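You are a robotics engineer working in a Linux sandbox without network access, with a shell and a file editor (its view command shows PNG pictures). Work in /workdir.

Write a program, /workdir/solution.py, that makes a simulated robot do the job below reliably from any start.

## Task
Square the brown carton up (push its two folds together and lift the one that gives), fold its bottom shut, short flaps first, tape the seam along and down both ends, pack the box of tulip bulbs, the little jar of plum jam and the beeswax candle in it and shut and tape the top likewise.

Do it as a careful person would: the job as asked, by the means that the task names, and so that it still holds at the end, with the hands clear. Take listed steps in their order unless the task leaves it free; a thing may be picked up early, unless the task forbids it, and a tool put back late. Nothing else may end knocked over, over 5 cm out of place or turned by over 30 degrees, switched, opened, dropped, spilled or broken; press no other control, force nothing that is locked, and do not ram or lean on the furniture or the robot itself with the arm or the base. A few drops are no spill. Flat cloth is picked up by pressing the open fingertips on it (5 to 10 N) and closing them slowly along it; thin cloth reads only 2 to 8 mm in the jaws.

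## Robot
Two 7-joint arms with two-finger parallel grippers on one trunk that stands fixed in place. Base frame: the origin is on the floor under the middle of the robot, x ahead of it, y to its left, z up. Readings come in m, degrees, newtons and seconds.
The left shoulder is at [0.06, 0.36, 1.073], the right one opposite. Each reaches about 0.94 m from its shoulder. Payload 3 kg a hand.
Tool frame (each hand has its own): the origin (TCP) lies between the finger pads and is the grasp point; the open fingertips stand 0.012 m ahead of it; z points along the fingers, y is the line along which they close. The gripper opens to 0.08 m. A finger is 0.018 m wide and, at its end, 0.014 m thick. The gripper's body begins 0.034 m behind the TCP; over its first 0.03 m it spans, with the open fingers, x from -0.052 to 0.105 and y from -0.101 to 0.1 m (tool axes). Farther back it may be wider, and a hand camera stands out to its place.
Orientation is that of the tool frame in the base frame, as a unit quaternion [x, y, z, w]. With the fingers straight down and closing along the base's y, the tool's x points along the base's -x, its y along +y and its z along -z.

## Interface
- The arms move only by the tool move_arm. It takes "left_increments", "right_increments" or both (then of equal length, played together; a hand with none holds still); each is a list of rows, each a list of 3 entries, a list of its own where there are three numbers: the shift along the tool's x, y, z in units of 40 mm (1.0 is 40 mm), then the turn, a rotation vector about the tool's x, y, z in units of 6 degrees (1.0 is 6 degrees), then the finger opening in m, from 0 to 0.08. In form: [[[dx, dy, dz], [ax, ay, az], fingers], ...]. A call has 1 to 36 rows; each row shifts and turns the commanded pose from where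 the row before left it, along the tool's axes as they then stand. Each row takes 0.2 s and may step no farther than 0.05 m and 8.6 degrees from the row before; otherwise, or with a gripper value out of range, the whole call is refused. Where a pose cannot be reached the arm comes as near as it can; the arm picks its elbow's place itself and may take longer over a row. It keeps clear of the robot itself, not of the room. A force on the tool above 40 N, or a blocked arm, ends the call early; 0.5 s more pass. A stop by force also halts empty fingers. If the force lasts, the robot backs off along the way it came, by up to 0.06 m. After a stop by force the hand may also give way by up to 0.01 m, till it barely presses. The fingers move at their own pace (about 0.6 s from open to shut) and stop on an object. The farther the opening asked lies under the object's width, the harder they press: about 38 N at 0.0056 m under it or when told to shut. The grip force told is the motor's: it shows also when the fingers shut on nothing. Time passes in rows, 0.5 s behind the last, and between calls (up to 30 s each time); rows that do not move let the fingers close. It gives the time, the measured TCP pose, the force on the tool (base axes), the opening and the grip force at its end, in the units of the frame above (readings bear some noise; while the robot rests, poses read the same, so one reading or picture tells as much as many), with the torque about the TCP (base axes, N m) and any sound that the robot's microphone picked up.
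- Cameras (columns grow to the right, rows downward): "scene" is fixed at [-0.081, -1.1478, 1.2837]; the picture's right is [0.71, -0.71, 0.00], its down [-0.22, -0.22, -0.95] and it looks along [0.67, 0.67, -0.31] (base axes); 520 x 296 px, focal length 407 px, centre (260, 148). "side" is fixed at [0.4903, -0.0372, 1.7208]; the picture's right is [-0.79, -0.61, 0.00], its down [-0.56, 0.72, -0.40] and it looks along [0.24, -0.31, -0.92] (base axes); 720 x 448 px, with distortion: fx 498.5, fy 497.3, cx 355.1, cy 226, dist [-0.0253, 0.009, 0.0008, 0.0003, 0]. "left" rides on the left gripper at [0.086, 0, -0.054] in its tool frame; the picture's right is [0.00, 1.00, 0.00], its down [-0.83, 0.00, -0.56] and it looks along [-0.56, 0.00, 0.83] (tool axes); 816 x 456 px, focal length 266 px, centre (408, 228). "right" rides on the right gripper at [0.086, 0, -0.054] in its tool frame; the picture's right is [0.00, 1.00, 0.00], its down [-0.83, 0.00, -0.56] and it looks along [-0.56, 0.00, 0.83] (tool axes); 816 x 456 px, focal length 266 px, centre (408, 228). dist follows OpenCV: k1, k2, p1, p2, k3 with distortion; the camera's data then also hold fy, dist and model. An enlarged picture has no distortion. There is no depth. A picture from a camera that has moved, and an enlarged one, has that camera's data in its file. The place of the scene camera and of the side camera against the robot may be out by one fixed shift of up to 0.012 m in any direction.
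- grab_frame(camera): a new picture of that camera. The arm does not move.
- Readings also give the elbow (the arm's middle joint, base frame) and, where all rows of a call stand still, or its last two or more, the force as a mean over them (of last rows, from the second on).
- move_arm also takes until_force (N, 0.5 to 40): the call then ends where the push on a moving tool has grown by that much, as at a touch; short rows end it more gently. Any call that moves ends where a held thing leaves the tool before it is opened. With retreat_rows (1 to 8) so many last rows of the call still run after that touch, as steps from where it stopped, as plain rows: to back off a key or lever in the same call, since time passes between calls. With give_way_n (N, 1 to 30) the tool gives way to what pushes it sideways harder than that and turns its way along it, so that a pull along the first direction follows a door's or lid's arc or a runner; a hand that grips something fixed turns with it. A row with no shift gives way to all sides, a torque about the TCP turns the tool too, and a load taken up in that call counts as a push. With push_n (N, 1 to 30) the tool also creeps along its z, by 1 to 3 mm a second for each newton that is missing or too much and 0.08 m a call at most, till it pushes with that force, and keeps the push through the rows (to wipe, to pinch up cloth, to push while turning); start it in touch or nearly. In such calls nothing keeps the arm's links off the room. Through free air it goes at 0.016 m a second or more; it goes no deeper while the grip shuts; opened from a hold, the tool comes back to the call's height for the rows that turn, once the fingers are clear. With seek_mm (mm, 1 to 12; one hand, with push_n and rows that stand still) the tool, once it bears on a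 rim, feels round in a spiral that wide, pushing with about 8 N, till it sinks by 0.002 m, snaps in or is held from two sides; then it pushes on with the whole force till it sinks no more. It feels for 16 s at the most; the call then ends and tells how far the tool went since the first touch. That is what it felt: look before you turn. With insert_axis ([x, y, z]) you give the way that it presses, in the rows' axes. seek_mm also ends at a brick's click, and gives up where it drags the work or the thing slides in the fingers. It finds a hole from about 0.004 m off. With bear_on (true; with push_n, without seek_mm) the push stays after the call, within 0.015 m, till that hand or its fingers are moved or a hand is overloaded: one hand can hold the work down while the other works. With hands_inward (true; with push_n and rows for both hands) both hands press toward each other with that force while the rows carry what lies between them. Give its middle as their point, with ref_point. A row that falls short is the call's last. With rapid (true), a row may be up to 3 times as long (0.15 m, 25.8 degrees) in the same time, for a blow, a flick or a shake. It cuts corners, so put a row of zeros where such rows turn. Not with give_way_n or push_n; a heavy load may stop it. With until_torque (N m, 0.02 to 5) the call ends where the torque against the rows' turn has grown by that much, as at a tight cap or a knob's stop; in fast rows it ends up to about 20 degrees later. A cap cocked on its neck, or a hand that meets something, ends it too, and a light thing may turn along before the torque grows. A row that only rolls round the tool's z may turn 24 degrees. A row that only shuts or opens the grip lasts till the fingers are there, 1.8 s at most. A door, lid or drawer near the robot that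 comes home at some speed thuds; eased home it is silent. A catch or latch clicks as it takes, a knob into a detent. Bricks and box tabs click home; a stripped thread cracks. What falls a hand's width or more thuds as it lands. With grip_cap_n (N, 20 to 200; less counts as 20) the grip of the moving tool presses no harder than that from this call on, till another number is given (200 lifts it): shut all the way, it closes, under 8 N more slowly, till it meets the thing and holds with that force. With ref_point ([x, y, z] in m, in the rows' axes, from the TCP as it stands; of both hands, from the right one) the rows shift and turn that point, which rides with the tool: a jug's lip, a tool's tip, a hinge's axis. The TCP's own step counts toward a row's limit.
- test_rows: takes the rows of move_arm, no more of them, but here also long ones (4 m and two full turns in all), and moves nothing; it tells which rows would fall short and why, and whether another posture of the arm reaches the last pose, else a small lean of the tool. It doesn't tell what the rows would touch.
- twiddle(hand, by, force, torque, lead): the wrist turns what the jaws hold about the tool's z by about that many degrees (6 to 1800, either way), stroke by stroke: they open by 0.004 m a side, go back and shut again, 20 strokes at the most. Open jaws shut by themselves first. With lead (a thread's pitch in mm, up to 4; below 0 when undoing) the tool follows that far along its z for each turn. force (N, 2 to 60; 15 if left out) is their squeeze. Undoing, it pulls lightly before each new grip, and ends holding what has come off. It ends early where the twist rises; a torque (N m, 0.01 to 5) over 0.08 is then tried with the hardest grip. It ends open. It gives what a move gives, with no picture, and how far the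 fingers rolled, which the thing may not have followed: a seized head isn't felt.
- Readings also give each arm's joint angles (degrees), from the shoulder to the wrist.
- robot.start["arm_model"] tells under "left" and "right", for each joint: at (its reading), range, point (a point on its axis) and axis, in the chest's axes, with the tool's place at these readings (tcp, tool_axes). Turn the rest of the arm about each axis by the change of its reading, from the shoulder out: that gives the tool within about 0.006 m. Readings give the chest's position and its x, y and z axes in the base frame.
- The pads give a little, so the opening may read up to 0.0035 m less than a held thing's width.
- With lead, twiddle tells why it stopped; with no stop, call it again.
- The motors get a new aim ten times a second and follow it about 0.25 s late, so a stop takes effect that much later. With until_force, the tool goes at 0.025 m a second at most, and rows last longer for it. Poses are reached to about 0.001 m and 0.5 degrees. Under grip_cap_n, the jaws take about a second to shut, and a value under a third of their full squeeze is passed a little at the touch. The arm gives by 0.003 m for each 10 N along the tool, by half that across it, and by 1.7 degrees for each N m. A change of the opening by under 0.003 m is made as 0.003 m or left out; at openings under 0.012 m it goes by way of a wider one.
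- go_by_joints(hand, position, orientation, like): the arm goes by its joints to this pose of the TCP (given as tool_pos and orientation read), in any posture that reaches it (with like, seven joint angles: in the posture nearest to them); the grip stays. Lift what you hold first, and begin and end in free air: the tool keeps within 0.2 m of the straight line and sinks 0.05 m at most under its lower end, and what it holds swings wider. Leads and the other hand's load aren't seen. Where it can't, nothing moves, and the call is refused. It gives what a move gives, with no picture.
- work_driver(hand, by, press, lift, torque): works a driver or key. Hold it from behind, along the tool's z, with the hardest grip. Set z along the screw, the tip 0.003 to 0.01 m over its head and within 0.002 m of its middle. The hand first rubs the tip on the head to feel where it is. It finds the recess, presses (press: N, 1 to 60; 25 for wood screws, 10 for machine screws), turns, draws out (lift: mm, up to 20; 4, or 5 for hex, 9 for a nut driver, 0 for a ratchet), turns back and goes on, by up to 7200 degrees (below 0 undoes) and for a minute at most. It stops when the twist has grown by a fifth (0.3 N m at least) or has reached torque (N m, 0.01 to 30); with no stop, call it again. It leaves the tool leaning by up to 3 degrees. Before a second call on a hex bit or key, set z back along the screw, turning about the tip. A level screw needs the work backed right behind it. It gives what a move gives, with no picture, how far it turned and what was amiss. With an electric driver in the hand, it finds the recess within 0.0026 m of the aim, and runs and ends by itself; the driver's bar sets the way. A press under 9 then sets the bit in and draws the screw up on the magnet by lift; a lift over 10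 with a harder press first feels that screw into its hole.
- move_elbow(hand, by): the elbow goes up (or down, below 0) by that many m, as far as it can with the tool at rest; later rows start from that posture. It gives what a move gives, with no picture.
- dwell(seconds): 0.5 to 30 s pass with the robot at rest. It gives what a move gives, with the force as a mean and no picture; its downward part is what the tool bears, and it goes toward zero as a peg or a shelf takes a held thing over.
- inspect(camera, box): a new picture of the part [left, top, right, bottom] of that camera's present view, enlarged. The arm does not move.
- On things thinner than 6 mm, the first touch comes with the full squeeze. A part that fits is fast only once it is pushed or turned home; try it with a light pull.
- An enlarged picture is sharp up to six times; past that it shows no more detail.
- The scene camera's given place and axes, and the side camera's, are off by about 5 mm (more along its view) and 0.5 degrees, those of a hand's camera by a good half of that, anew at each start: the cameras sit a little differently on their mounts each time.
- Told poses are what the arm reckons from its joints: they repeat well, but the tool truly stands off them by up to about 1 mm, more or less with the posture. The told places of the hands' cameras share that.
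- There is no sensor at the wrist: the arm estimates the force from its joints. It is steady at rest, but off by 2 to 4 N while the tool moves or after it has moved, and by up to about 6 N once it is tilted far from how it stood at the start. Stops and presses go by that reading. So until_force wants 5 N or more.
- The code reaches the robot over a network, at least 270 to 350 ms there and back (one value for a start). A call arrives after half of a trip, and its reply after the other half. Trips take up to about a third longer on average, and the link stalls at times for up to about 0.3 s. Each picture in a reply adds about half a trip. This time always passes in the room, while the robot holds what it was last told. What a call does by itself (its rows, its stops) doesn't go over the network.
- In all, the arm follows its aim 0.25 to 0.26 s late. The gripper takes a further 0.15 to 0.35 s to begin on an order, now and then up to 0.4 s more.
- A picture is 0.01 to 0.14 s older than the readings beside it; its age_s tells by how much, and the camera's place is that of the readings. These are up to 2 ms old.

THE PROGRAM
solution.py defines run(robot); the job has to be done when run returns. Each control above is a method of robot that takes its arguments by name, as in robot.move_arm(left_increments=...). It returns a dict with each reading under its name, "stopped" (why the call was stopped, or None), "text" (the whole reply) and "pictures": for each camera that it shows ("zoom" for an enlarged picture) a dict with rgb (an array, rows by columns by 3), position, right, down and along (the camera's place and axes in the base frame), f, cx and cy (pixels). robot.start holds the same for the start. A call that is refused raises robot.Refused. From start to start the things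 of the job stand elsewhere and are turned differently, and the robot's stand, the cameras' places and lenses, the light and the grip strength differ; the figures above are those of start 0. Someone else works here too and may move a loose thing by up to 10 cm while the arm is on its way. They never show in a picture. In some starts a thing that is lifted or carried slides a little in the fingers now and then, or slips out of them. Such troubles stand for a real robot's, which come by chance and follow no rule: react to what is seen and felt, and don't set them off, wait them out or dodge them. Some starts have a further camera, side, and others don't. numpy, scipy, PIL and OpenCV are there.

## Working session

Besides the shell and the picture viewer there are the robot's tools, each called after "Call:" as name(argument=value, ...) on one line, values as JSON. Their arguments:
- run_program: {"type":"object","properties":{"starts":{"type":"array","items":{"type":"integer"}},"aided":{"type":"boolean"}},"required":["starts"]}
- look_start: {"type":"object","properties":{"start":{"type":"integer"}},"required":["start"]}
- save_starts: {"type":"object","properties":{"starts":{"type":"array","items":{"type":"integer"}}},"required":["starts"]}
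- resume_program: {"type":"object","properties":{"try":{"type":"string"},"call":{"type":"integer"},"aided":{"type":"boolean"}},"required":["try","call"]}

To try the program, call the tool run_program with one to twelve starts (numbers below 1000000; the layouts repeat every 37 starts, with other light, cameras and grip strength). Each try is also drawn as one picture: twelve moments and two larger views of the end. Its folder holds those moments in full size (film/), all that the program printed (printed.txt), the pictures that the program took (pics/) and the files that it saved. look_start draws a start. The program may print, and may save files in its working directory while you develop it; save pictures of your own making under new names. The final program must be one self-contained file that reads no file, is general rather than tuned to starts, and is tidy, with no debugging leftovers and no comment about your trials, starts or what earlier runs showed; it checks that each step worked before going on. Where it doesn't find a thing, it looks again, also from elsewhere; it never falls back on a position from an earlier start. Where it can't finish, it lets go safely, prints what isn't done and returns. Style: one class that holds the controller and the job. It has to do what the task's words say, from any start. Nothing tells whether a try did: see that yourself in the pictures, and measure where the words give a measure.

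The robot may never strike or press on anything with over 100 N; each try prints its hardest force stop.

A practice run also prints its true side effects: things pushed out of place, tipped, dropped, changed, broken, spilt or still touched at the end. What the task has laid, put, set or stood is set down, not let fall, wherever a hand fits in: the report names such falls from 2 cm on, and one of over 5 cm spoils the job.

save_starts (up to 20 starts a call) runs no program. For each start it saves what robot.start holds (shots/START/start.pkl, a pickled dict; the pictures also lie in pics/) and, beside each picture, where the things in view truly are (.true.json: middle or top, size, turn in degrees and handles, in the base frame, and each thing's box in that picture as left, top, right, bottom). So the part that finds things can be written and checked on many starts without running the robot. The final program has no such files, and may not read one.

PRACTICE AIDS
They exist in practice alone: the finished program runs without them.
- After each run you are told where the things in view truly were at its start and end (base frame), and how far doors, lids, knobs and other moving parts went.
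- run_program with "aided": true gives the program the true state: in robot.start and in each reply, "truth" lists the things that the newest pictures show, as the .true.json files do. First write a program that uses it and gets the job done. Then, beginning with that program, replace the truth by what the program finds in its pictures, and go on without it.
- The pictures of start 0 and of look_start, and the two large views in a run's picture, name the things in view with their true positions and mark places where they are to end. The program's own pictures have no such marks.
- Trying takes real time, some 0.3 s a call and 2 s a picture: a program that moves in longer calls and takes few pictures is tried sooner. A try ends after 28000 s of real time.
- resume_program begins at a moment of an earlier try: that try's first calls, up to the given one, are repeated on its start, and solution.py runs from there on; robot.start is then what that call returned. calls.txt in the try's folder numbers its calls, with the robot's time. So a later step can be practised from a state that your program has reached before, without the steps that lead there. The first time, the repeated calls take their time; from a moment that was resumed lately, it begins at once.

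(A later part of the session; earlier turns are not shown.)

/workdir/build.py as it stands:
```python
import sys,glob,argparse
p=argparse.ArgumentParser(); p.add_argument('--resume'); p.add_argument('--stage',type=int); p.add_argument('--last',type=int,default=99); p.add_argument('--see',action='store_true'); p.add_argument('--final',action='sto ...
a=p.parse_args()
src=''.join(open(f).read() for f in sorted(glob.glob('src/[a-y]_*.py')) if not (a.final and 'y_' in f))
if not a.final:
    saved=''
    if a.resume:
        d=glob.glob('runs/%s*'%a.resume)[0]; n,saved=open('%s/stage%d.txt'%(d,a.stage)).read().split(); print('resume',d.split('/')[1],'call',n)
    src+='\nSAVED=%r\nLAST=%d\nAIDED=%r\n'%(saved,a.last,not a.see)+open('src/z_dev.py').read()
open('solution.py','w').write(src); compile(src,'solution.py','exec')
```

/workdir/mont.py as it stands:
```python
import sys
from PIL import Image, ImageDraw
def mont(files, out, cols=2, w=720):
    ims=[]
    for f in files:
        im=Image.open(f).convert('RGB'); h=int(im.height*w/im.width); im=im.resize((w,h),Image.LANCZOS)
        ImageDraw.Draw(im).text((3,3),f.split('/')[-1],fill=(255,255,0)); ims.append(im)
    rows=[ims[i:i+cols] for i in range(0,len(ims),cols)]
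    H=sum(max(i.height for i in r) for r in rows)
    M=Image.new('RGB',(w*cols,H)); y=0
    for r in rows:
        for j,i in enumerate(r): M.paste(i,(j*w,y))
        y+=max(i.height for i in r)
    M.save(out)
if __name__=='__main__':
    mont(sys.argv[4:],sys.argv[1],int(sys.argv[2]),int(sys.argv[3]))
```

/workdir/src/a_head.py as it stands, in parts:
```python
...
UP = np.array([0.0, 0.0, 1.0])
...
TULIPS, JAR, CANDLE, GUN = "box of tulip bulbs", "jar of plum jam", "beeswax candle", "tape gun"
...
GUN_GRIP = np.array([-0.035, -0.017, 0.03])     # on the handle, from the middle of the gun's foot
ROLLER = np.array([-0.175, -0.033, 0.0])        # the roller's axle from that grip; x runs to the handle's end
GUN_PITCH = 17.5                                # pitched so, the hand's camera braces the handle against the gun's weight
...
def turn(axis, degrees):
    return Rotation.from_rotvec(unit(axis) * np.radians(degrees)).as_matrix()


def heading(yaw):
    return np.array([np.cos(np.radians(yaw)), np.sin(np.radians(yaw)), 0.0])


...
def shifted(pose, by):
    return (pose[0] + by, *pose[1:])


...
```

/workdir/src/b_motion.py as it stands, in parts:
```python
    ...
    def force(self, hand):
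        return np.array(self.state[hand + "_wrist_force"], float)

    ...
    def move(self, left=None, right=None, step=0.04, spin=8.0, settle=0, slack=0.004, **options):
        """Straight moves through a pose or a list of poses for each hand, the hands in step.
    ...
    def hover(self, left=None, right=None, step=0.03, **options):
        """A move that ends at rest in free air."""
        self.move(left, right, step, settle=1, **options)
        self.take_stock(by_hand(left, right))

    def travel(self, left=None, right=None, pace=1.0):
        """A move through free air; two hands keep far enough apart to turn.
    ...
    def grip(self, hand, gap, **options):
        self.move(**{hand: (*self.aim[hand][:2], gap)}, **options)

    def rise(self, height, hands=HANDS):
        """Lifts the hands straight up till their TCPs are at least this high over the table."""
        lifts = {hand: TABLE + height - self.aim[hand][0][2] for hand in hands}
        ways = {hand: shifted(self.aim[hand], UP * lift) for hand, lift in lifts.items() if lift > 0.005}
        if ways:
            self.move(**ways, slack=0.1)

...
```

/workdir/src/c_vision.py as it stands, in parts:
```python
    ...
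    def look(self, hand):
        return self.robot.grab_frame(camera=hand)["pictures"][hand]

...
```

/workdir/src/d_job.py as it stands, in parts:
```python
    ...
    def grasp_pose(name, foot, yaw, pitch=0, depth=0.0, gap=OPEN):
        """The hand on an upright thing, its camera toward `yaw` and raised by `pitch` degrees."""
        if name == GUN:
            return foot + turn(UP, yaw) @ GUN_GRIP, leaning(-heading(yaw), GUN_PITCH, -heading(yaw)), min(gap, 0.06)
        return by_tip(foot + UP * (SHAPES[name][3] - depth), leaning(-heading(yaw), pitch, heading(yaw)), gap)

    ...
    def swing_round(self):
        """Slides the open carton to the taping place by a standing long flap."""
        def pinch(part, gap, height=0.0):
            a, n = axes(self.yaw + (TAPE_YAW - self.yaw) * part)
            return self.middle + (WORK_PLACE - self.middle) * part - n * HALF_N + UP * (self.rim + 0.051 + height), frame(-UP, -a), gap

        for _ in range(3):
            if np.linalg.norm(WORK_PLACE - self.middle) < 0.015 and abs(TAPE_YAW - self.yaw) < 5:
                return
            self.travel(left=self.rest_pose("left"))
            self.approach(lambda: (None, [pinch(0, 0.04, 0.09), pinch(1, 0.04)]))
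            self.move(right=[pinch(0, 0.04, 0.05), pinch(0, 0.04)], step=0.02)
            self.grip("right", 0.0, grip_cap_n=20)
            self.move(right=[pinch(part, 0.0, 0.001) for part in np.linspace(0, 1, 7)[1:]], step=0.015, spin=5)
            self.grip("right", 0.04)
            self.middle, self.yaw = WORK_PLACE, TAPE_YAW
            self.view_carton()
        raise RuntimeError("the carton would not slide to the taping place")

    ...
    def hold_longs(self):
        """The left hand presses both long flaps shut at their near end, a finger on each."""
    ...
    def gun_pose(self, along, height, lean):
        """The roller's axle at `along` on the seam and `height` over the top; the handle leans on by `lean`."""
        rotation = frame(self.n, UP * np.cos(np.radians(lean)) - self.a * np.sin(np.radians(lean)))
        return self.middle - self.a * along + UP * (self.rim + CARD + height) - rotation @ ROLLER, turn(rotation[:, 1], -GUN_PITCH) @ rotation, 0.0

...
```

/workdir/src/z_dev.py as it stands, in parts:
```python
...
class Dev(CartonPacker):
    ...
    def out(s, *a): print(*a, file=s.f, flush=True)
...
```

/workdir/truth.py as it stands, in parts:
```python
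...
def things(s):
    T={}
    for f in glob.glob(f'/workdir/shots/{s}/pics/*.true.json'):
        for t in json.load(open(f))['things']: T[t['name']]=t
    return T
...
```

```bash
cd /workdir && cat > tmp/t.py <<'E'
import re,sys
L=[l for l in open(sys.argv[1]) if l[:2] in('F ','N ')]
D={}
for l in L:
    k,x,y,yaw,rim=l.split()[:5]; m=re.search(r'short: row (\d+).*?\(row \d+: (.*?); short by ([\d.]+)',l)
    names={'F':[0,-25,-35,-40,-45,-50,-55,-60],'N':[0,40,60,70,80,85,'85t','90t','60t','40t']}[k]
    D.setdefault((x,y,yaw),[]).append('%s %-20s'%(k,'ok' if not m else '%s:%s'%(names[int(m[1])-1],re.sub('the arm (is|would meet the)|at its end.*| ','',m[2])[:8]+' %d'%(1000*float(m[3])))))
for k,v in D.items(): print('%-20s'%' '.join(k),' '.join(v))
E
python3 tmp/t.py runs/067_start2/log.txt
```

```text
0.62 -0.2 -15        F -45:joint7 12        N 80:robot'sb 25       F -45:stretche 17      N ok                  
0.62 -0.2 -22        F -50:joint7 4         N 85:robot'sb 12       F -55:joint7 17        N ok                  
0.62 -0.2 -29        F -60:joint7 16        N 70:joint5 25         F -60:joint7 10        N 60:joint5 13        
0.62 -0.2 -36        F ok                   N 60:joint5 19         F ok                   N 60:joint5 57        
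0.62 -0.165 -15      F -45:joint7 8         N 85:robot'sb 9        F -45:stretche 14      N ok                  
0.62 -0.165 -22      F -55:joint7 17        N ok                   F -55:joint7 14        N ok                  
0.62 -0.165 -29      F -60:joint7 12        N 60:joint5 9          F -60:joint7 6         N 60:joint5 33        
0.62 -0.165 -36      F ok                   N 60:joint2,5 12       F ok                   N 40:joint5 9         
0.62 -0.135 -15      F -45:joint7 8         N ok                   F -45:joint7 11        N ok                  
0.62 -0.135 -22      F -55:joint7 15        N 70:joint5 16         F -55:joint7 11        N ok                  
0.62 -0.135 -29      F -60:joint7 10        N 60:joint5 17         F -60:joint7 3         N 60:joint5 48        
0.62 -0.135 -36      F ok                   N 60:robot'sb 23       F ok                   N 40:joint5 7         
0.62 -0.1 -15        F -45:joint7 7         N 85t:joint5 5         F -45:joint7 10        N ok                  
0.62 -0.1 -22        F -55:joint7 14        N 70:joint5 31         F -55:joint7 10        N 60:joint5 19        
0.62 -0.1 -29        F -60:joint7 8         N 60:joint5 20         F ok                   N 60:joint5 67        
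0.62 -0.1 -36        F ok                   N 60:robot'sb 28       F ok                   N 40:joint5 14        
0.648 -0.2 -15       F -35:stretche 16      N ok                   F -35:stretche 18      N ok                  
0.648 -0.2 -22       F -45:joint7 10        N ok                   F -45:stretche 16      N ok                  
0.648 -0.2 -29       F -55:joint7 17        N 70:joint5 17         F -55:joint7 15        N ok                  
0.648 -0.2 -36       F -60:joint7 13        N 60:joint5 17         F -60:joint7 6         N 60:joint5 51        
0.648 -0.165 -15     F -35:joint7 9         N ok                   F -35:stretche 14      N ok                  
0.648 -0.165 -22     F -45:joint7 6         N 85t:joint5 6         F -45:joint7 10        N ok                  
0.648 -0.165 -29     F -55:joint7 14        N 60:joint5 4          F -55:joint7 10        N 60:joint5 21        
0.648 -0.165 -36     F -60:joint7 8         N 60:joint5 20         F ok                   N 60:joint5 68        
0.648 -0.135 -15     F -35:joint7 6         N ok                   F -35:stretche 11      N ok                  
0.648 -0.135 -22     F -45:joint7 4         N 80:joint5 24         F -45:joint7 8         N ok                  
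0.648 -0.135 -29     F -55:joint7 12        N 60:joint5 10         F -55:joint7 7         N 60:joint5 39        
0.648 -0.135 -36     F -60:joint7 6         N 60:robot'sb 19       F ok                   N 60:joint5 67        
0.648 -0.1 -15       F -35:joint7 5         N ok                   F -35:stretche 11      N ok                  
0.648 -0.1 -22       F -45:joint7 4         N 70:joint5 21         F -45:joint7 5         N 60:joint5 6         
0.648 -0.1 -29       F -55:joint7 11        N 60:joint5 19         F -55:joint7 5         N 60:joint5 57        
0.648 -0.1 -36       F ok                   N 60:robot'sb 17       F ok                   N 60:joint5 71        
```

```bash
cd /workdir && cat > src/y_exp.py <<'E'

    def tape(self):
        tail = -0.055
        def roll(*points, **options):
            self.move(right=[self.gun_pose(*point) for point in points], **options)
        foot, yaw = self.things[GUN]
        pose = self.grasp_pose(GUN, foot, yaw)
        self.travel(right=[shifted(pose, UP * 0.16), pose])
        self.hover(right=shifted(pose, UP * 0.05))
        self.move(right=pose, step=0.02)
        self.held = GUN
        self.grip("right", 0.026, grip_cap_n=200)
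        for k in range(5):
            self.move(right=shifted(self.aim["right"], heading(yaw) * 0.003), step=0.003, settle=2)
        self.grip("right", 0.0)
        self.robot.inspect(camera="scene", box=[280, 100, 400, 170])
        self.look("right")
        self.move(right=shifted(self.aim["right"], UP * 0.085), step=0.02)
        self.rise(0.3, ["right"])
        self.hold_longs()
        self.travel(right=[self.gun_pose(-0.145, 0.05, -25), self.gun_pose(0, 0, 10), self.gun_pose(0.11, tail, 90)], pace=0.75)
        self.heard = ""
        for lean in (-25,):
            roll((-0.13, tail, lean), step=0.02, settle=4); f0 = self.force("right")
            for d in np.arange(0.116, 0.101, -0.002):
                roll((-d, tail, lean), step=0.004, settle=4); f1 = self.force("right")
                self.out("H", lean, d, (f1 - f0) @ self.a, self.heard)
        raise SystemExit
E
python3 build.py --resume 060_start1 --stage 7
```

```text
resume 060_start1 call 131
```

Call:
resume_program(try="060_start1", call=131, aided=true)

```text
start 1: the program ran to its end; ended at 326 s after 28 calls; force stops 0; side effects: pc carton back bottom is still touched; pc carton front bottom is still touched; pc gun is still touched; picture: runs/068_start1/film.png
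truly, at the start (base frame, m): brown carton middle [0.708, -0.217, 0.772], turned -102.0 degrees; box of tulip bulbs middle [0.594, -0.022, 0.791], turned 125.0 degrees; brown carton inside top [0.667, -0.208, 0.843], turned -102.0 degrees; little jar of plum jam middle [0.716, -0.522, 0.804], turned -94.0 degrees; beeswax candle middle [0.737, -0.052, 0.797], turned -83.0 degrees; brown carton back bottom flap middle [0.597, -0.336, 0.781], turned to 0.0 degrees (shut 90.0, open 0.0); brown carton right bottom flap middle [0.595, -0.367, 0.774], turned to -0.0 degrees (shut 90.0, open 0.0); brown carton left bottom flap middle [0.636, -0.171, 0.778], turned to 0.0 degrees (shut 90.0, open 0.0); brown carton back wall middle [0.679, -0.353, 0.781], turned to 178.0 degrees (shut 90.0, open 0.0); brown carton front bottom flap middle [0.626, -0.199, 0.772], turned to 0.0 degrees (shut 90.0, open 0.0); brown carton left wall middle [0.714, -0.187, 0.778], turned to 2.0 degrees (shut 90.0, open 0.0); brown carton back top flap middle [0.761, -0.371, 0.781], turned to 0.0 degrees (shut 90.0, open 0.0)
truly, at the end (base frame, m): brown carton middle [0.616, -0.206, 0.889], turned -18.0 degrees; box of tulip bulbs middle [0.58, -0.53, 0.791], turned 90.0 degrees; brown carton inside top [0.638, -0.138, 0.931], turned -18.0 degrees; little jar of plum jam middle [0.716, -0.522, 0.804], turned -94.0 degrees; beeswax candle middle [0.81, -0.54, 0.797], turned -140.0 degrees; brown carton left bottom flap middle [0.578, -0.12, 0.933], turned to 89.9 degrees (shut 90.0, open 0.0); teal tape gun middle [0.843, -0.207, 0.995], turned 163.0 degrees; brown carton left wall middle [0.545, -0.107, 0.889], turned to 87.2 degrees (shut 90.0, open 0.0); brown carton front bottom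 flap middle [0.627, -0.172, 0.937], turned to 89.9 degrees (shut 90.0, open 0.0); brown carton back bottom flap middle [0.656, -0.106, 0.937], turned to 90.2 degrees (shut 90.0, open 0.0); brown carton back wall middle [0.667, -0.072, 0.889], turned to 92.8 degrees (shut 90.0, open 0.0); brown carton right bottom flap middle [0.704, -0.158, 0.934], turned to 89.9 degrees (shut 90.0, open 0.0); brown carton left top flap middle [0.545, -0.107, 0.809], turned to 0.0 degrees (shut 90.0, open 0.0); brown carton right wall middle [0.738, -0.171, 0.889], turned to 87.2 degrees (shut 90.0, open 0.0); brown carton back top flap middle [0.667, -0.073, 0.805], turned to 0.9 degrees (shut 90.0, open 0.0); brown carton right top flap middle [0.738, -0.171, 0.809], turned to 0.0 degrees (shut 90.0, open 0.0)
truly, parts that move: brown carton back bottom flap turns from 90 (shut) to 0 (open) degrees: 0 at the start, 0 to 90.2 on the way, 90.2 at the end; brown carton right bottom flap turns from 90 (shut) to 0 (open) degrees: -0 at the start, -0 to 89.9 on the way, 89.9 at the end; brown carton left bottom flap turns from 90 (shut) to 0 (open) degrees: 0 at the start, 0 to 89.9 on the way, 89.9 at the end; brown carton back wall turns from 90 (shut) to 0 (open) degrees: 178 at the start, 92.6 to 178 on the way, 92.8 at the end; brown carton front bottom flap turns from 90 (shut) to 0 (open) degrees: 0 at the start, 0 to 89.9 on the way, 89.9 at the end; brown carton left wall turns from 90 (shut) to 0 (open) degrees: 2 at the start, 2 to 87.4 on the way, 87.2 at the end; brown carton back top flap turns from 90 (shut) to 0 (open) degrees: 0 at the start, 0 to 1 on the way, 0.9 at the end; brown carton right wall turns from 90 (shut) to 0 (open) degrees: 87.4 at the start, 87.2 to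 87.4 on the way, 87.2 at the end
```

```bash
cd /workdir && ./lg - 's/ >> .*//' 190; d=$(ls -d runs/* | tail -1); python3 mont.py tmp/a.png 2 700 $(ls $d/pics/*.png | tail -3 | head -2)
```

```text
05:51
runs/068_start1
=== stage 7 tape call 131 real 0
#132 t272 travel>swing |R p(734 -688 962) F(-0 -1 1) g60.0
#133 t275 tape |R p(735 -691 850) F(-1 -0 2) g60.0
#134 t276 tape |R p(736 -689 800) F(-2 -1 1) g60.0
#135 t278 tape>grip |R p(735 -689 800) F(-2 -0 1) g26.0 HELD(-33 17 11)h(56 -0 -17)t0 G0 T(-0.14 -0.24 -0.05)
#136 t279 tape |R p(739 -688 800) F(-1 -0 0) g26.0 HELD(-30 16 11)h(59 -1 -18)t0 G0 T(0.00 -0.18 -0.01)
#137 t281 tape |R p(742 -690 800) F(-2 -0 1) g26.0 HELD(-28 17 10)h(61 -0 -18)t0 G0 T(0.07 -0.29 -0.01)
#138 t282 tape |R p(744 -690 800) F(-2 -0 0) g25.9 HELD(-28 16 10)h(62 0 -18)t0 G0 T(0.07 -0.16 -0.02)
#139 t284 tape |R p(748 -691 800) F(-2 -0 1) g26.0 HELD(-27 16 10)h(62 1 -18)t0 G0 T(0.03 -0.22 0.01)
#140 t285 tape |R p(750 -691 801) F(-2 -1 1) g25.9 HELD(-27 16 11)h(62 0 -18)t0 G0 T(-0.01 -0.19 0.00)
#141 t286 tape>grip |R p(750 -691 801) F(-1 -2 1) g22.0 HELD(-27 17 10)h(62 0 -18)t0 G22 T(0.11 -0.18 0.02)
#142 t-1 tape
#143 t-1 tape>look
#144 t289 tape |R p(750 -692 886) F(-0 -1 -2) g22.0 HELD(-27 18 11)h(62 1 -17)t1 G21 T(0.00 0.33 -0.14)
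#145 t291 tape>rise |R p(750 -692 1070) F(-1 1 -3) g22.0 HELD(-28 18 11)h(62 -0 -19)t1 G22 T(0.24 0.18 -0.21)
#146 t295 travel>swing |L p(578 -112 1087) F(-2 -3 1) g80.0 HELD(-27 17 11)h(61 0 -18)t0 G22 T(0.32 0.12 -0.18)
#147 t-1 true_carton>look
#148 t297 tape>hold_longs |L p(579 -112 1021) F(-1 -2 2) g80.0 HELD(-27 17 11)h(62 0 -19)t1 G22 T(0.22 0.27 -0.16)
#149 t301 tape>hold_longs |L p(579 -114 953) F(-2 -1 11) g40.1 HELD(-27 17 11)h(61 0 -18)t1 G22 T(0.23 0.22 -0.15)
#150 t308 travel>swing |R p(874 -220 1137) F(2 -1 -3) g22.0 HELD(-28 18 10)h(61 0 -19)t91 G22 T(0.40 0.09 0.02)
#151 t310 tape>roll |R p(862 -215 1030) F(2 1 -4) g22.0 HELD(-28 17 10)h(61 -0 -19)t90 G22 T(0.23 0.07 0.09)
#152 t313 tape>roll |R p(849 -210 1030) F(2 -1 -4) g22.0 HELD(-28 17 10)h(61 0 -19)t90 G22 T(0.38 0.12 0.10)
H -25 0.116 0.5442177306471017 
#153 t315 tape>roll |R p(848 -210 1030) F(5 -2 -3) g22.0 HELD(-28 17 10)h(61 0 -19)t90 G22 T(0.26 0.05 -0.17)
H -25 0.114 3.5774312588125614 
#154 t317 tape>roll |R p(846 -210 1030) F(7 -1 -3) g22.0 HELD(-27 17 10)h(61 -0 -19)t90 G22 T(0.09 0.04 -0.38)
H -25 0.112 4.707883530193487 
#155 t318 tape>roll |R p(845 -210 1030) F(7 -2 -3) g22.1 HELD(-28 18 10)h(61 -0 -19)t90 G22 T(0.09 0.10 -0.48)
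H -25 0.11 5.774310186204167 
#156 t320 tape>roll |R p(844 -209 1030) F(8 -1 -2) g22.1 HELD(-28 18 11)h(61 -1 -19)t90 G22 T(0.10 0.08 -0.54)
H -25 0.108 6.100440664496364 
#157 t322 tape>roll |R p(841 -208 1030) F(9 -2 -3) g22.4 HELD(-28 18 10)h(61 -2 -18)t90 G22 T(0.09 0.13 -0.59)
H -25 0.106 7.260904943082093 
#158 t324 tape>roll |R p(840 -207 1030) F(8 -2 -3) g22.6 HELD(-28 19 10)h(61 -3 -18)t90 G22 T(0.10 0.15 -0.63)
H -25 0.104 6.884754452781892 
#159 t326 tape>roll |R p(838 -206 1030) F(8 -2 -3) g22.8 HELD(-29 19 10)h(60 -4 -17)t89 G22 T(0.04 0.33 -0.73)
H -25 0.102 6.466587152394965 
```

```bash
cd /workdir && python3 - <<'E'
p='src/y_exp.py'; s=open(p).read()
i=s.index('        for lean in (-25,)')
s=s[:i]+'''        for lean, d in ((-25, 0.113), (-25, 0.111), (-25, 0.109), (-25, 0.106), (-25, 0.102), (-30, 0.106), (-35, 0.108), (-40, 0.108), (-40, 0.106)):
            roll((-0.13, tail, lean), step=0.02, settle=4); f0 = self.force("right")
            roll((-d, tail, lean), step=0.004, settle=4); f1 = self.force("right")
            roll((-d, -0.008, lean), step=0.004, settle=4); f2 = self.force("right")
            self.out("H", lean, d, (f1 - f0) @ self.a, (f2 - f0) @ self.a, self.heard)
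            if self.heard: break
            roll((-0.13, -0.008, lean), step=0.02)
        raise SystemExit
'''
s=s.replace('''        self.robot.inspect(camera="scene", box=[280, 100, 400, 170])
        self.look("right")
''','').replace('range(5)','range(3)')
open(p,'w').write(s)
p='src/a_head.py'; s=open(p).read()
s=s.replace('ROLLER = np.array([-0.175,','ROLLER = np.array([-0.170,')
open(p,'w').write(s)
E
python3 build.py --resume 060_start1 --stage 7
```

```text
resume 060_start1 call 131
```

Call:
resume_program(try="060_start1", call=131, aided=true)

```text
start 1: the program ran to its end; ended at 343 s after 30 calls; force stops 0; side effects: pc carton back bottom is still touched; pc carton front bottom is still touched; pc gun is still touched; picture: runs/069_start1/film.png
truly, at the start (base frame, m): brown carton middle [0.708, -0.217, 0.772], turned -102.0 degrees; box of tulip bulbs middle [0.594, -0.022, 0.791], turned 125.0 degrees; brown carton inside top [0.667, -0.208, 0.843], turned -102.0 degrees; little jar of plum jam middle [0.716, -0.522, 0.804], turned -94.0 degrees; beeswax candle middle [0.737, -0.052, 0.797], turned -83.0 degrees; brown carton back bottom flap middle [0.597, -0.336, 0.781], turned to 0.0 degrees (shut 90.0, open 0.0); brown carton right bottom flap middle [0.595, -0.367, 0.774], turned to -0.0 degrees (shut 90.0, open 0.0); brown carton left bottom flap middle [0.636, -0.171, 0.778], turned to 0.0 degrees (shut 90.0, open 0.0); brown carton back wall middle [0.679, -0.353, 0.781], turned to 178.0 degrees (shut 90.0, open 0.0); brown carton front bottom flap middle [0.626, -0.199, 0.772], turned to 0.0 degrees (shut 90.0, open 0.0); brown carton left wall middle [0.714, -0.187, 0.778], turned to 2.0 degrees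 (shut 90.0, open 0.0); brown carton back top flap middle [0.761, -0.371, 0.781], turned to 0.0 degrees (shut 90.0, open 0.0)
truly, at the end (base frame, m): brown carton middle [0.615, -0.205, 0.889], turned -19.0 degrees; box of tulip bulbs middle [0.58, -0.53, 0.791], turned 90.0 degrees; brown carton inside top [0.638, -0.137, 0.931], turned -19.0 degrees; little jar of plum jam middle [0.716, -0.522, 0.804], turned -94.0 degrees; beeswax candle middle [0.81, -0.54, 0.797], turned -140.0 degrees; brown carton left bottom flap middle [0.577, -0.119, 0.933], turned to 89.8 degrees (shut 90.0, open 0.0); teal tape gun middle [0.841, -0.209, 1.038], turned 158.0 degrees; brown carton left wall middle [0.544, -0.106, 0.889], turned to 87.2 degrees (shut 90.0, open 0.0); brown carton front bottom flap middle [0.626, -0.172, 0.937], turned to 90.2 degrees (shut 90.0, open 0.0); brown carton back bottom flap middle [0.655, -0.105, 0.937], turned to 90.2 degrees (shut 90.0, open 0.0); brown carton back wall middle [0.667, -0.072, 0.889], turned to 92.8 degrees (shut 90.0, open 0.0); brown carton right bottom flap middle [0.704, -0.158, 0.934], turned to 89.8 degrees (shut 90.0, open 0.0); brown carton left top flap middle [0.545, -0.106, 0.809], turned to 0.0 degrees (shut 90.0, open 0.0); brown carton back top flap middle [0.667, -0.072, 0.805], turned to 0.6 degrees (shut 90.0, open 0.0); brown carton right wall middle [0.737, -0.171, 0.889], turned to 87.2 degrees (shut 90.0, open 0.0); brown carton right top flap middle [0.737, -0.171, 0.81], turned to 0.0 degrees (shut 90.0, open 0.0)
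truly, parts that move: brown carton back bottom flap turns from 90 (shut) to 0 (open) degrees: 0 at the start, 0 to 90.2 on the way, 90.2 at the end; brown carton right bottom flap turns from 90 (shut) to 0 (open) degrees: -0 at the start, -0 to 89.8 on the way, 89.8 at the end; brown carton left bottom flap turns from 90 (shut) to 0 (open) degrees: 0 at the start, 0 to 89.8 on the way, 89.8 at the end; brown carton back wall turns from 90 (shut) to 0 (open) degrees: 178 at the start, 92.6 to 178 on the way, 92.8 at the end; brown carton front bottom flap turns from 90 (shut) to 0 (open) degrees: 0 at the start, 0 to 90.2 on the way, 90.2 at the end; brown carton left wall turns from 90 (shut) to 0 (open) degrees: 2 at the start, 2 to 87.4 on the way, 87.2 at the end; brown carton back top flap turns from 90 (shut) to 0 (open) degrees: 0 at the start, 0 to 1 on the way, 0.6 at the end; brown carton right wall turns from 90 (shut) to 0 (open) degrees: 87.4 at the start, 87.2 to 87.4 on the way, 87.2 at the end
```

```bash
cd /workdir && ./lg - 's/ >> .*//' 190 | grep -B2 '^H'
```

```text
#148 t308 tape>roll |R p(844 -210 1027) F(7 -2 -3) g22.1 HELD(-28 18 10)h(60 -1 -19)t91 G22 T(0.27 0.04 -0.50)
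#149 t312 tape>roll |R p(844 -210 1074) F(5 -1 -4) g22.2 HELD(-28 18 10)h(60 -2 -19)t91 G22 T(0.23 0.14 -0.38)
H -25 0.113 4.63785551338228 3.015206323842578 
--
#152 t318 tape>roll |R p(842 -210 1027) F(6 -2 -4) g22.3 HELD(-28 18 11)h(60 -2 -19)t91 G22 T(0.07 0.22 -0.39)
#153 t322 tape>roll |R p(842 -209 1075) F(5 -1 -4) g22.4 HELD(-29 19 10)h(59 -2 -19)t91 G22 T(0.14 0.14 -0.31)
H -25 0.111 2.7851142686057515 2.042817290406948 
--
#156 t328 tape>roll |R p(840 -210 1028) F(7 -2 -4) g22.6 HELD(-29 19 10)h(58 -2 -19)t91 G22 T(0.20 0.30 -0.55)
#157 t332 tape>roll |R p(840 -209 1075) F(5 -1 -4) g22.7 HELD(-29 19 11)h(58 -3 -18)t91 G22 T(0.12 0.15 -0.45)
H -25 0.109 4.655862717705161 2.7350942565977463 
--
#160 t339 tape>roll |R p(837 -208 1030) F(6 -1 -4) g23.1 HELD(-30 20 11)h(58 -4 -17)t91 G21 T(0.16 0.15 -0.53)
#161 t343 tape>roll |R p(836 -208 1075) F(6 -2 -5) g23.2 TXT heard: rip HELD(-30 19 11)h(58 -5 -18)t91 G22 T(0.15 0.27 -0.47)
H -25 0.106 4.5198082850433865 4.211685011074072 heard: rip
```

```bash
cd /workdir && python3 - <<'E'
p='src/y_exp.py'; s=open(p).read()
i=s.index('        self.travel(right=[self.gun_pose(-0.145')
s=s[:i]+'''        self.travel(right=[self.gun_pose(-0.07, 0.05, -5), self.gun_pose(0, 0, 10)], pace=0.75)
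        self.heard = ""
        for h in np.arange(0.0175, 0.006, -0.0005):
            self.hover(right=self.gun_pose(-0.075, 0.022, -5), step=0.01)
            roll((-0.075, 0.022, -5), settle=8); f0 = self.force("right"); p0 = self.pose("right")[0]
            roll((-0.075, h, -5), step=0.003, settle=8); f1 = self.force("right"); p1 = self.pose("right")[0]; h1 = self.heard
            roll((-0.075, 0.05, -5), step=0.01); h2 = self.heard
            roll((-0.075, 0.022, -5), step=0.01); roll((-0.075, h, -5), step=0.003)
            roll((-0.045, h, -5), step=0.005, settle=8); f2 = self.force("right")
            self.out("H %.1f  F %.1f %.1f lag %.1f" % (h * 1000, (f1 - f0)[2], (f2 - f0)[2], 1000 * (p1 - p0)[2] + 22 - 1000 * h), h1, "|", h2, "|", self.heard)
            if self.heard: break
            roll((-0.045, 0.022, -5), step=0.005)
        self.robot.inspect(camera="scene", box=[190, 90, 330, 170])
        roll((-0.045, 0.05, -5), step=0.005)
        self.robot.inspect(camera="scene", box=[190, 90, 330, 170])
        raise SystemExit
'''
open(p,'w').write(s)
E
python3 build.py --resume 060_start1 --stage 7
```

```text
resume 060_start1 call 131
```

Call:
resume_program(try="060_start1", call=131, aided=true)

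```text
start 1: the program ran to its end; ended at 503 s after 113 calls; force stops 0; side effects: pc carton back bottom is still touched; pc carton front bottom is still touched; pc gun is still touched; picture: runs/070_start1/film.png
truly, at the start (base frame, m): brown carton middle [0.708, -0.217, 0.772], turned -102.0 degrees; box of tulip bulbs middle [0.594, -0.022, 0.791], turned 125.0 degrees; brown carton inside top [0.667, -0.208, 0.843], turned -102.0 degrees; little jar of plum jam middle [0.716, -0.522, 0.804], turned -94.0 degrees; beeswax candle middle [0.737, -0.052, 0.797], turned -83.0 degrees; brown carton back bottom flap middle [0.597, -0.336, 0.781], turned to 0.0 degrees (shut 90.0, open 0.0); brown carton right bottom flap middle [0.595, -0.367, 0.774], turned to -0.0 degrees (shut 90.0, open 0.0); brown carton left bottom flap middle [0.636, -0.171, 0.778], turned to 0.0 degrees (shut 90.0, open 0.0); brown carton back wall middle [0.679, -0.353, 0.781], turned to 178.0 degrees (shut 90.0, open 0.0); brown carton front bottom flap middle [0.626, -0.199, 0.772], turned to 0.0 degrees (shut 90.0, open 0.0); brown carton left wall middle [0.714, -0.187, 0.778], turned to 2.0 degrees (shut 90.0, open 0.0); brown carton back top flap middle [0.761, -0.371, 0.781], turned to 0.0 degrees (shut 90.0, open 0.0)
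truly, at the end (base frame, m): brown carton middle [0.615, -0.206, 0.889], turned -19.0 degrees; box of tulip bulbs middle [0.58, -0.53, 0.791], turned 90.0 degrees; brown carton inside top [0.638, -0.138, 0.931], turned -19.0 degrees; little jar of plum jam middle [0.716, -0.522, 0.804], turned -94.0 degrees; beeswax candle middle [0.81, -0.54, 0.797], turned -140.0 degrees; brown carton left bottom flap middle [0.578, -0.119, 0.933], turned to 90.0 degrees (shut 90.0, open 0.0); teal tape gun middle [0.743, -0.171, 1.125], turned 153.0 degrees; brown carton left wall middle [0.545, -0.106, 0.889], turned to 87.2 degrees (shut 90.0, open 0.0); brown carton front bottom flap middle [0.627, -0.172, 0.937], turned to 90.3 degrees (shut 90.0, open 0.0); brown carton back bottom flap middle [0.656, -0.106, 0.937], turned to 90.3 degrees (shut 90.0, open 0.0); brown carton back wall middle [0.667, -0.072, 0.889], turned to 92.8 degrees (shut 90.0, open 0.0); brown carton right bottom flap middle [0.705, -0.159, 0.933], turned to 90.0 degrees (shut 90.0, open 0.0); brown carton left top flap middle [0.545, -0.106, 0.809], turned to 0.0 degrees (shut 90.0, open 0.0); brown carton back top flap middle [0.667, -0.072, 0.805], turned to 0.9 degrees (shut 90.0, open 0.0); brown carton right wall middle [0.738, -0.171, 0.889], turned to 87.2 degrees (shut 90.0, open 0.0); brown carton right top flap middle [0.738, -0.172, 0.809], turned to 0.0 degrees (shut 90.0, open 0.0)
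truly, parts that move: brown carton back bottom flap turns from 90 (shut) to 0 (open) degrees: 0 at the start, 0 to 90.3 on the way, 90.3 at the end; brown carton right bottom flap turns from 90 (shut) to 0 (open) degrees: -0 at the start, -0 to 90 on the way, 90 at the end; brown carton left bottom flap turns from 90 (shut) to 0 (open) degrees: 0 at the start, 0 to 90 on the way, 90 at the end; brown carton back wall turns from 90 (shut) to 0 (open) degrees: 178 at the start, 92.6 to 178 on the way, 92.8 at the end; brown carton front bottom flap turns from 90 (shut) to 0 (open) degrees: 0 at the start, 0 to 90.3 on the way, 90.3 at the end; brown carton left wall turns from 90 (shut) to 0 (open) degrees: 2 at the start, 2 to 87.4 on the way, 87.2 at the end; brown carton back top flap turns from 90 (shut) to 0 (open) degrees: 0 at the start, 0 to 1 on the way, 0.9 at the end; brown carton right wall turns from 90 (shut) to 0 (open) degrees: 87.4 at the start, 87.2 to 87.4 on the way, 87.2 at the end
```

```bash
cd /workdir && ./lg - 's/ >> .*//' 190 | grep '^H'; d=$(ls -d runs/* | tail -1); python3 mont.py tmp/a.png 2 700 $(ls $d/pics/*.png | tail -2)
```

```text
H 17.5  F -0.3 -0.4 lag 0.0  |  | 
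H 17.0  F 0.3 -0.3 lag 0.2  |  | 
H 16.5  F 0.0 0.3 lag 0.3  |  | 
H 16.0  F 1.5 0.1 lag -0.3  |  | 
H 15.5  F 0.4 -0.5 lag 0.4  |  | 
H 15.0  F 0.9 0.2 lag 0.5  |  | 
H 14.5  F 0.4 -1.7 lag -0.6  |  | 
H 14.0  F 1.2 -0.9 lag -0.3  |  | 
H 13.5  F -0.2 -0.1 lag 0.6  |  | 
H 13.0  F 1.2 -0.1 lag -0.2  |  | 
H 12.5  F -0.4 0.2 lag 0.3  |  | 
H 12.0  F 2.2 1.4 lag -0.1  |  | heard: rip
```

View /workdir/tmp/a.png

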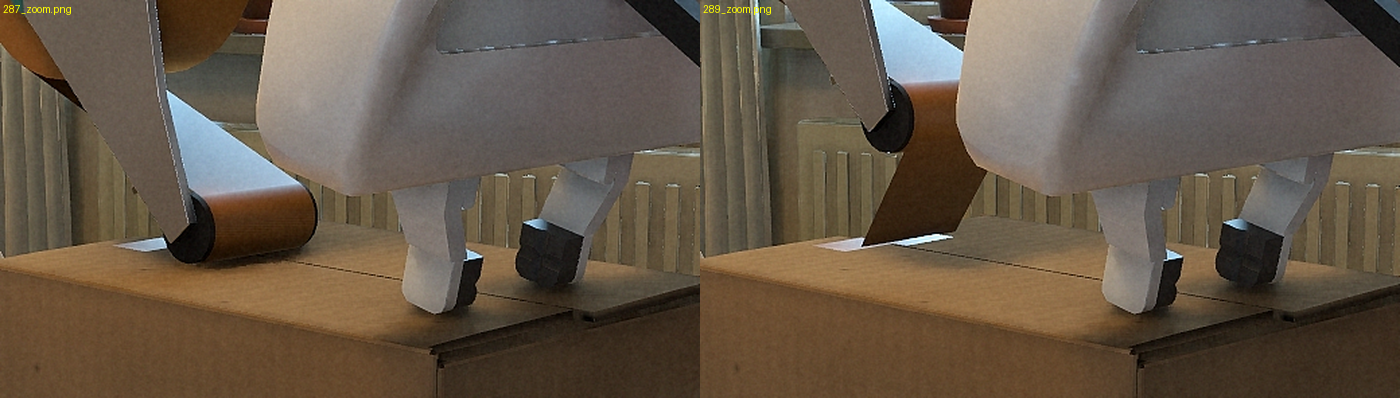

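```bash
cd /workdir && ls runs/057_start3/film runs/054_start3/film runs/041_start0/pics | tr '\n' ' '; python3 mont.py tmp/a.png 3 500 runs/040_start0/pics/{178,184,190,194,195}_zoom.png runs/057_start3/film/$(ls runs/057_start3/film | tail -1)
```

```text
runs/041_start0/pics: 204_left.json 204_left.png 205_right.json 205_right.png  runs/054_start3/film: 00_83s.png 01_95s.png 02_119s.png 03_132s.png 04_149s.png 05_186s.png 06_212s.png 07_253s.png 08_283s.png 09_319s.png 10_381s.png 11_401s.png  runs/057_start3/film: 00_382s.png 01_403s.png 02_425s.png 03_448s.png 04_472s.png 05_500s.png 06_500s.png 07_527s.png 08_556s.png 09_593s.png 10_610s.png 11_610s.png 
```

View /workdir/tmp/a.png

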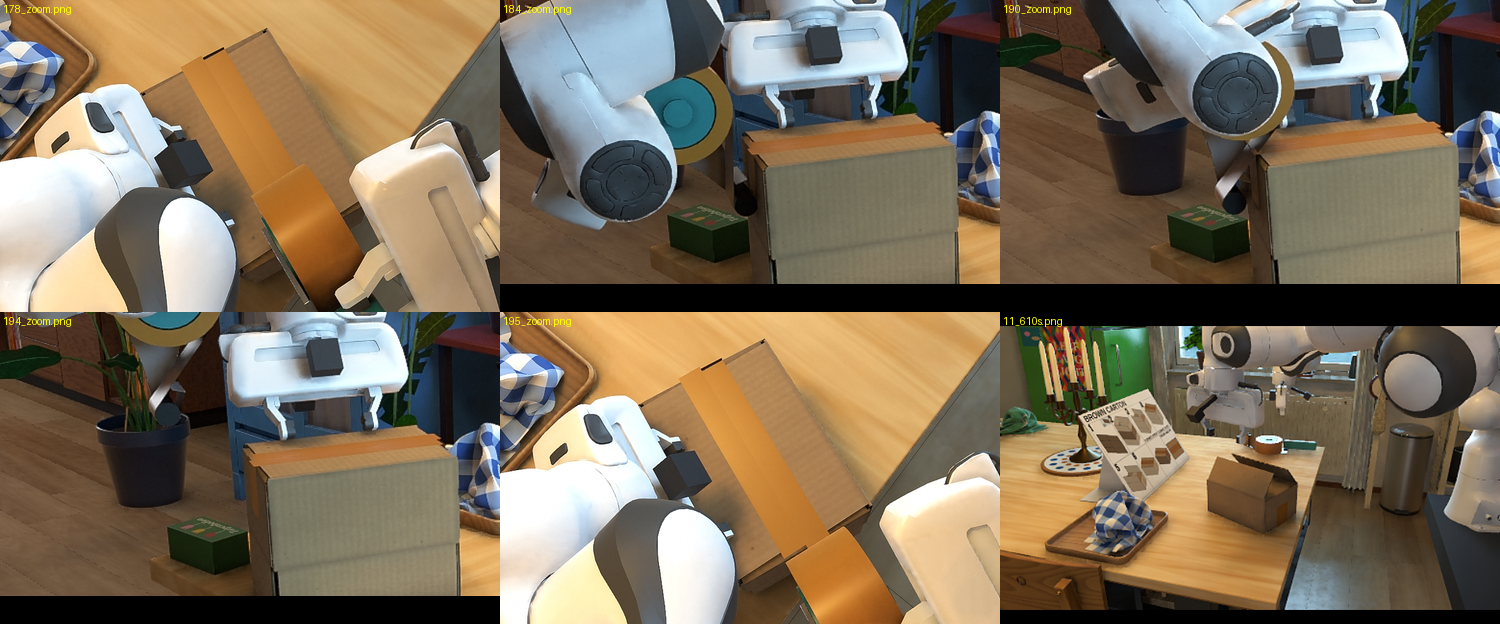

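```bash
cd /workdir && python3 - <<'E'
p='src/y_exp.py'; s=open(p).read()
i=s.index('        self.travel(right=[self.gun_pose(-0.07')
s=s[:i]+'''        self.travel(right=[self.gun_pose(-0.145, 0.05, -25), self.gun_pose(0, 0, 10), self.gun_pose(0.11, tail, 90)], pace=0.75)
        self.heard = ""
        self.out("H", self.yaw, self.T["brown carton right bottom flap"], self.T["brown carton front bottom flap"])
        def gp(along, h, l, off):
            p, R, g = self.gun_pose(along, h, l); c = self.middle - self.a * along; T = turn(UP, off)
            return c + T @ (p - c), T @ R, g
        for lean, off in ((-25, 0), (-25, -1.5), (-25, 1.5), (-25, -3), (-25, 3), (-25, -5), (-25, 5), (-29, 0), (-33, 0), (-37, 0), (-41, 0)):
            self.hover(right=gp(-0.125, tail, lean, off), step=0.02)
            self.move(right=gp(-0.125, tail, lean, off), settle=6); f0 = self.force("right"); t0 = np.array(self.state["right_torque"])
            self.move(right=gp(-0.110, tail, lean, off), step=0.004, settle=6); f1 = self.force("right"); t1 = np.array(self.state["right_torque"]); h1 = self.heard
            self.move(right=gp(-0.110, tail + 0.03, lean, off), step=0.004, settle=2)
            self.out("H", lean, off, np.round([(f1 - f0) @ self.a, (f1 - f0) @ self.n, (t1 - t0) @ self.n, (t1 - t0)[2]], 2), h1, "|", self.heard)
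            if self.heard: break
            self.move(right=gp(-0.125, tail + 0.03, lean, off), step=0.01)
        raise SystemExit
'''
open(p,'w').write(s)
E
python3 build.py --resume 060_start1 --stage 7
```

```text
resume 060_start1 call 131
```

Call:
resume_program(try="060_start1", call=131, aided=true)

```text
start 1: the program ran to its end; ended at 313 s after 19 calls; force stops 0; side effects: pc carton back bottom is still touched; pc carton front bottom is still touched; pc gun is still touched; picture: runs/071_start1/film.png
truly, at the start (base frame, m): brown carton middle [0.708, -0.217, 0.772], turned -102.0 degrees; box of tulip bulbs middle [0.594, -0.022, 0.791], turned 125.0 degrees; brown carton inside top [0.667, -0.208, 0.843], turned -102.0 degrees; little jar of plum jam middle [0.716, -0.522, 0.804], turned -94.0 degrees; beeswax candle middle [0.737, -0.052, 0.797], turned -83.0 degrees; brown carton back bottom flap middle [0.597, -0.336, 0.781], turned to 0.0 degrees (shut 90.0, open 0.0); brown carton right bottom flap middle [0.595, -0.367, 0.774], turned to -0.0 degrees (shut 90.0, open 0.0); brown carton left bottom flap middle [0.636, -0.171, 0.778], turned to 0.0 degrees (shut 90.0, open 0.0); brown carton back wall middle [0.679, -0.353, 0.781], turned to 178.0 degrees (shut 90.0, open 0.0); brown carton front bottom flap middle [0.626, -0.199, 0.772], turned to 0.0 degrees (shut 90.0, open 0.0); brown carton left wall middle [0.714, -0.187, 0.778], turned to 2.0 degrees (shut 90.0, open 0.0); brown carton back top flap middle [0.761, -0.371, 0.781], turned to 0.0 degrees (shut 90.0, open 0.0)
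truly, at the end (base frame, m): brown carton middle [0.615, -0.205, 0.889], turned -19.0 degrees; box of tulip bulbs middle [0.58, -0.53, 0.791], turned 90.0 degrees; brown carton inside top [0.638, -0.137, 0.931], turned -19.0 degrees; little jar of plum jam middle [0.716, -0.522, 0.804], turned -94.0 degrees; beeswax candle middle [0.81, -0.54, 0.797], turned -140.0 degrees; brown carton left bottom flap middle [0.578, -0.119, 0.933], turned to 89.7 degrees (shut 90.0, open 0.0); teal tape gun middle [0.847, -0.208, 1.02], turned 158.0 degrees; brown carton left wall middle [0.545, -0.106, 0.889], turned to 87.2 degrees (shut 90.0, open 0.0); brown carton front bottom flap middle [0.627, -0.171, 0.937], turned to 90.0 degrees (shut 90.0, open 0.0); brown carton back bottom flap middle [0.656, -0.105, 0.937], turned to 90.0 degrees (shut 90.0, open 0.0); brown carton back wall middle [0.668, -0.071, 0.889], turned to 92.8 degrees (shut 90.0, open 0.0); brown carton right bottom flap middle [0.705, -0.158, 0.934], turned to 89.7 degrees (shut 90.0, open 0.0); brown carton left top flap middle [0.545, -0.106, 0.809], turned to 0.0 degrees (shut 90.0, open 0.0); brown carton back top flap middle [0.668, -0.072, 0.805], turned to 1.0 degrees (shut 90.0, open 0.0); brown carton right wall middle [0.738, -0.171, 0.889], turned to 87.2 degrees (shut 90.0, open 0.0); brown carton right top flap middle [0.738, -0.171, 0.81], turned to 0.0 degrees (shut 90.0, open 0.0)
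truly, parts that move: brown carton back bottom flap turns from 90 (shut) to 0 (open) degrees: 0 at the start, 0 to 90 on the way, 90 at the end; brown carton right bottom flap turns from 90 (shut) to 0 (open) degrees: -0 at the start, -0 to 89.7 on the way, 89.7 at the end; brown carton left bottom flap turns from 90 (shut) to 0 (open) degrees: 0 at the start, 0 to 89.7 on the way, 89.7 at the end; brown carton back wall turns from 90 (shut) to 0 (open) degrees: 178 at the start, 92.6 to 178 on the way, 92.8 at the end; brown carton front bottom flap turns from 90 (shut) to 0 (open) degrees: 0 at the start, 0 to 90 on the way, 90 at the end; brown carton left wall turns from 90 (shut) to 0 (open) degrees: 2 at the start, 2 to 87.4 on the way, 87.2 at the end; brown carton back top flap turns from 90 (shut) to 0 (open) degrees: 0 at the start, 0 to 1 on the way, 1 at the end; brown carton right wall turns from 90 (shut) to 0 (open) degrees: 87.4 at the start, 87.2 to 87.4 on the way, 87.2 at the end
```

```bash
cd /workdir && ./lg - 's/ >> .*//' 690 | grep '^H'
```

```text
H -19.885165113855464 {'name': 'brown carton right bottom flap', 'centre': [0.705, -0.158, 0.933], 'handles': [[0.671, -0.169, 0.934]], 'moves': 'turns', 'axis': [-0.37, -0.93, 0.0], 'pivot': [0.738, -0.171, 0.933], 'now': 89.7, 'shut_open': [90.0, 0.0]} {'name': 'brown carton front bottom flap', 'centre': [0.627, -0.172, 0.937], 'handles': [[0.605, -0.135, 0.937]], 'moves': 'turns', 'axis': [-0.95, 0.32, 0.0], 'pivot': [0.616, -0.205, 0.937], 'now': 90.0, 'shut_open': [90.0, 0.0]}
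H -25 0 [ 4.96  0.09 -0.65  0.04]  | heard: rip
```

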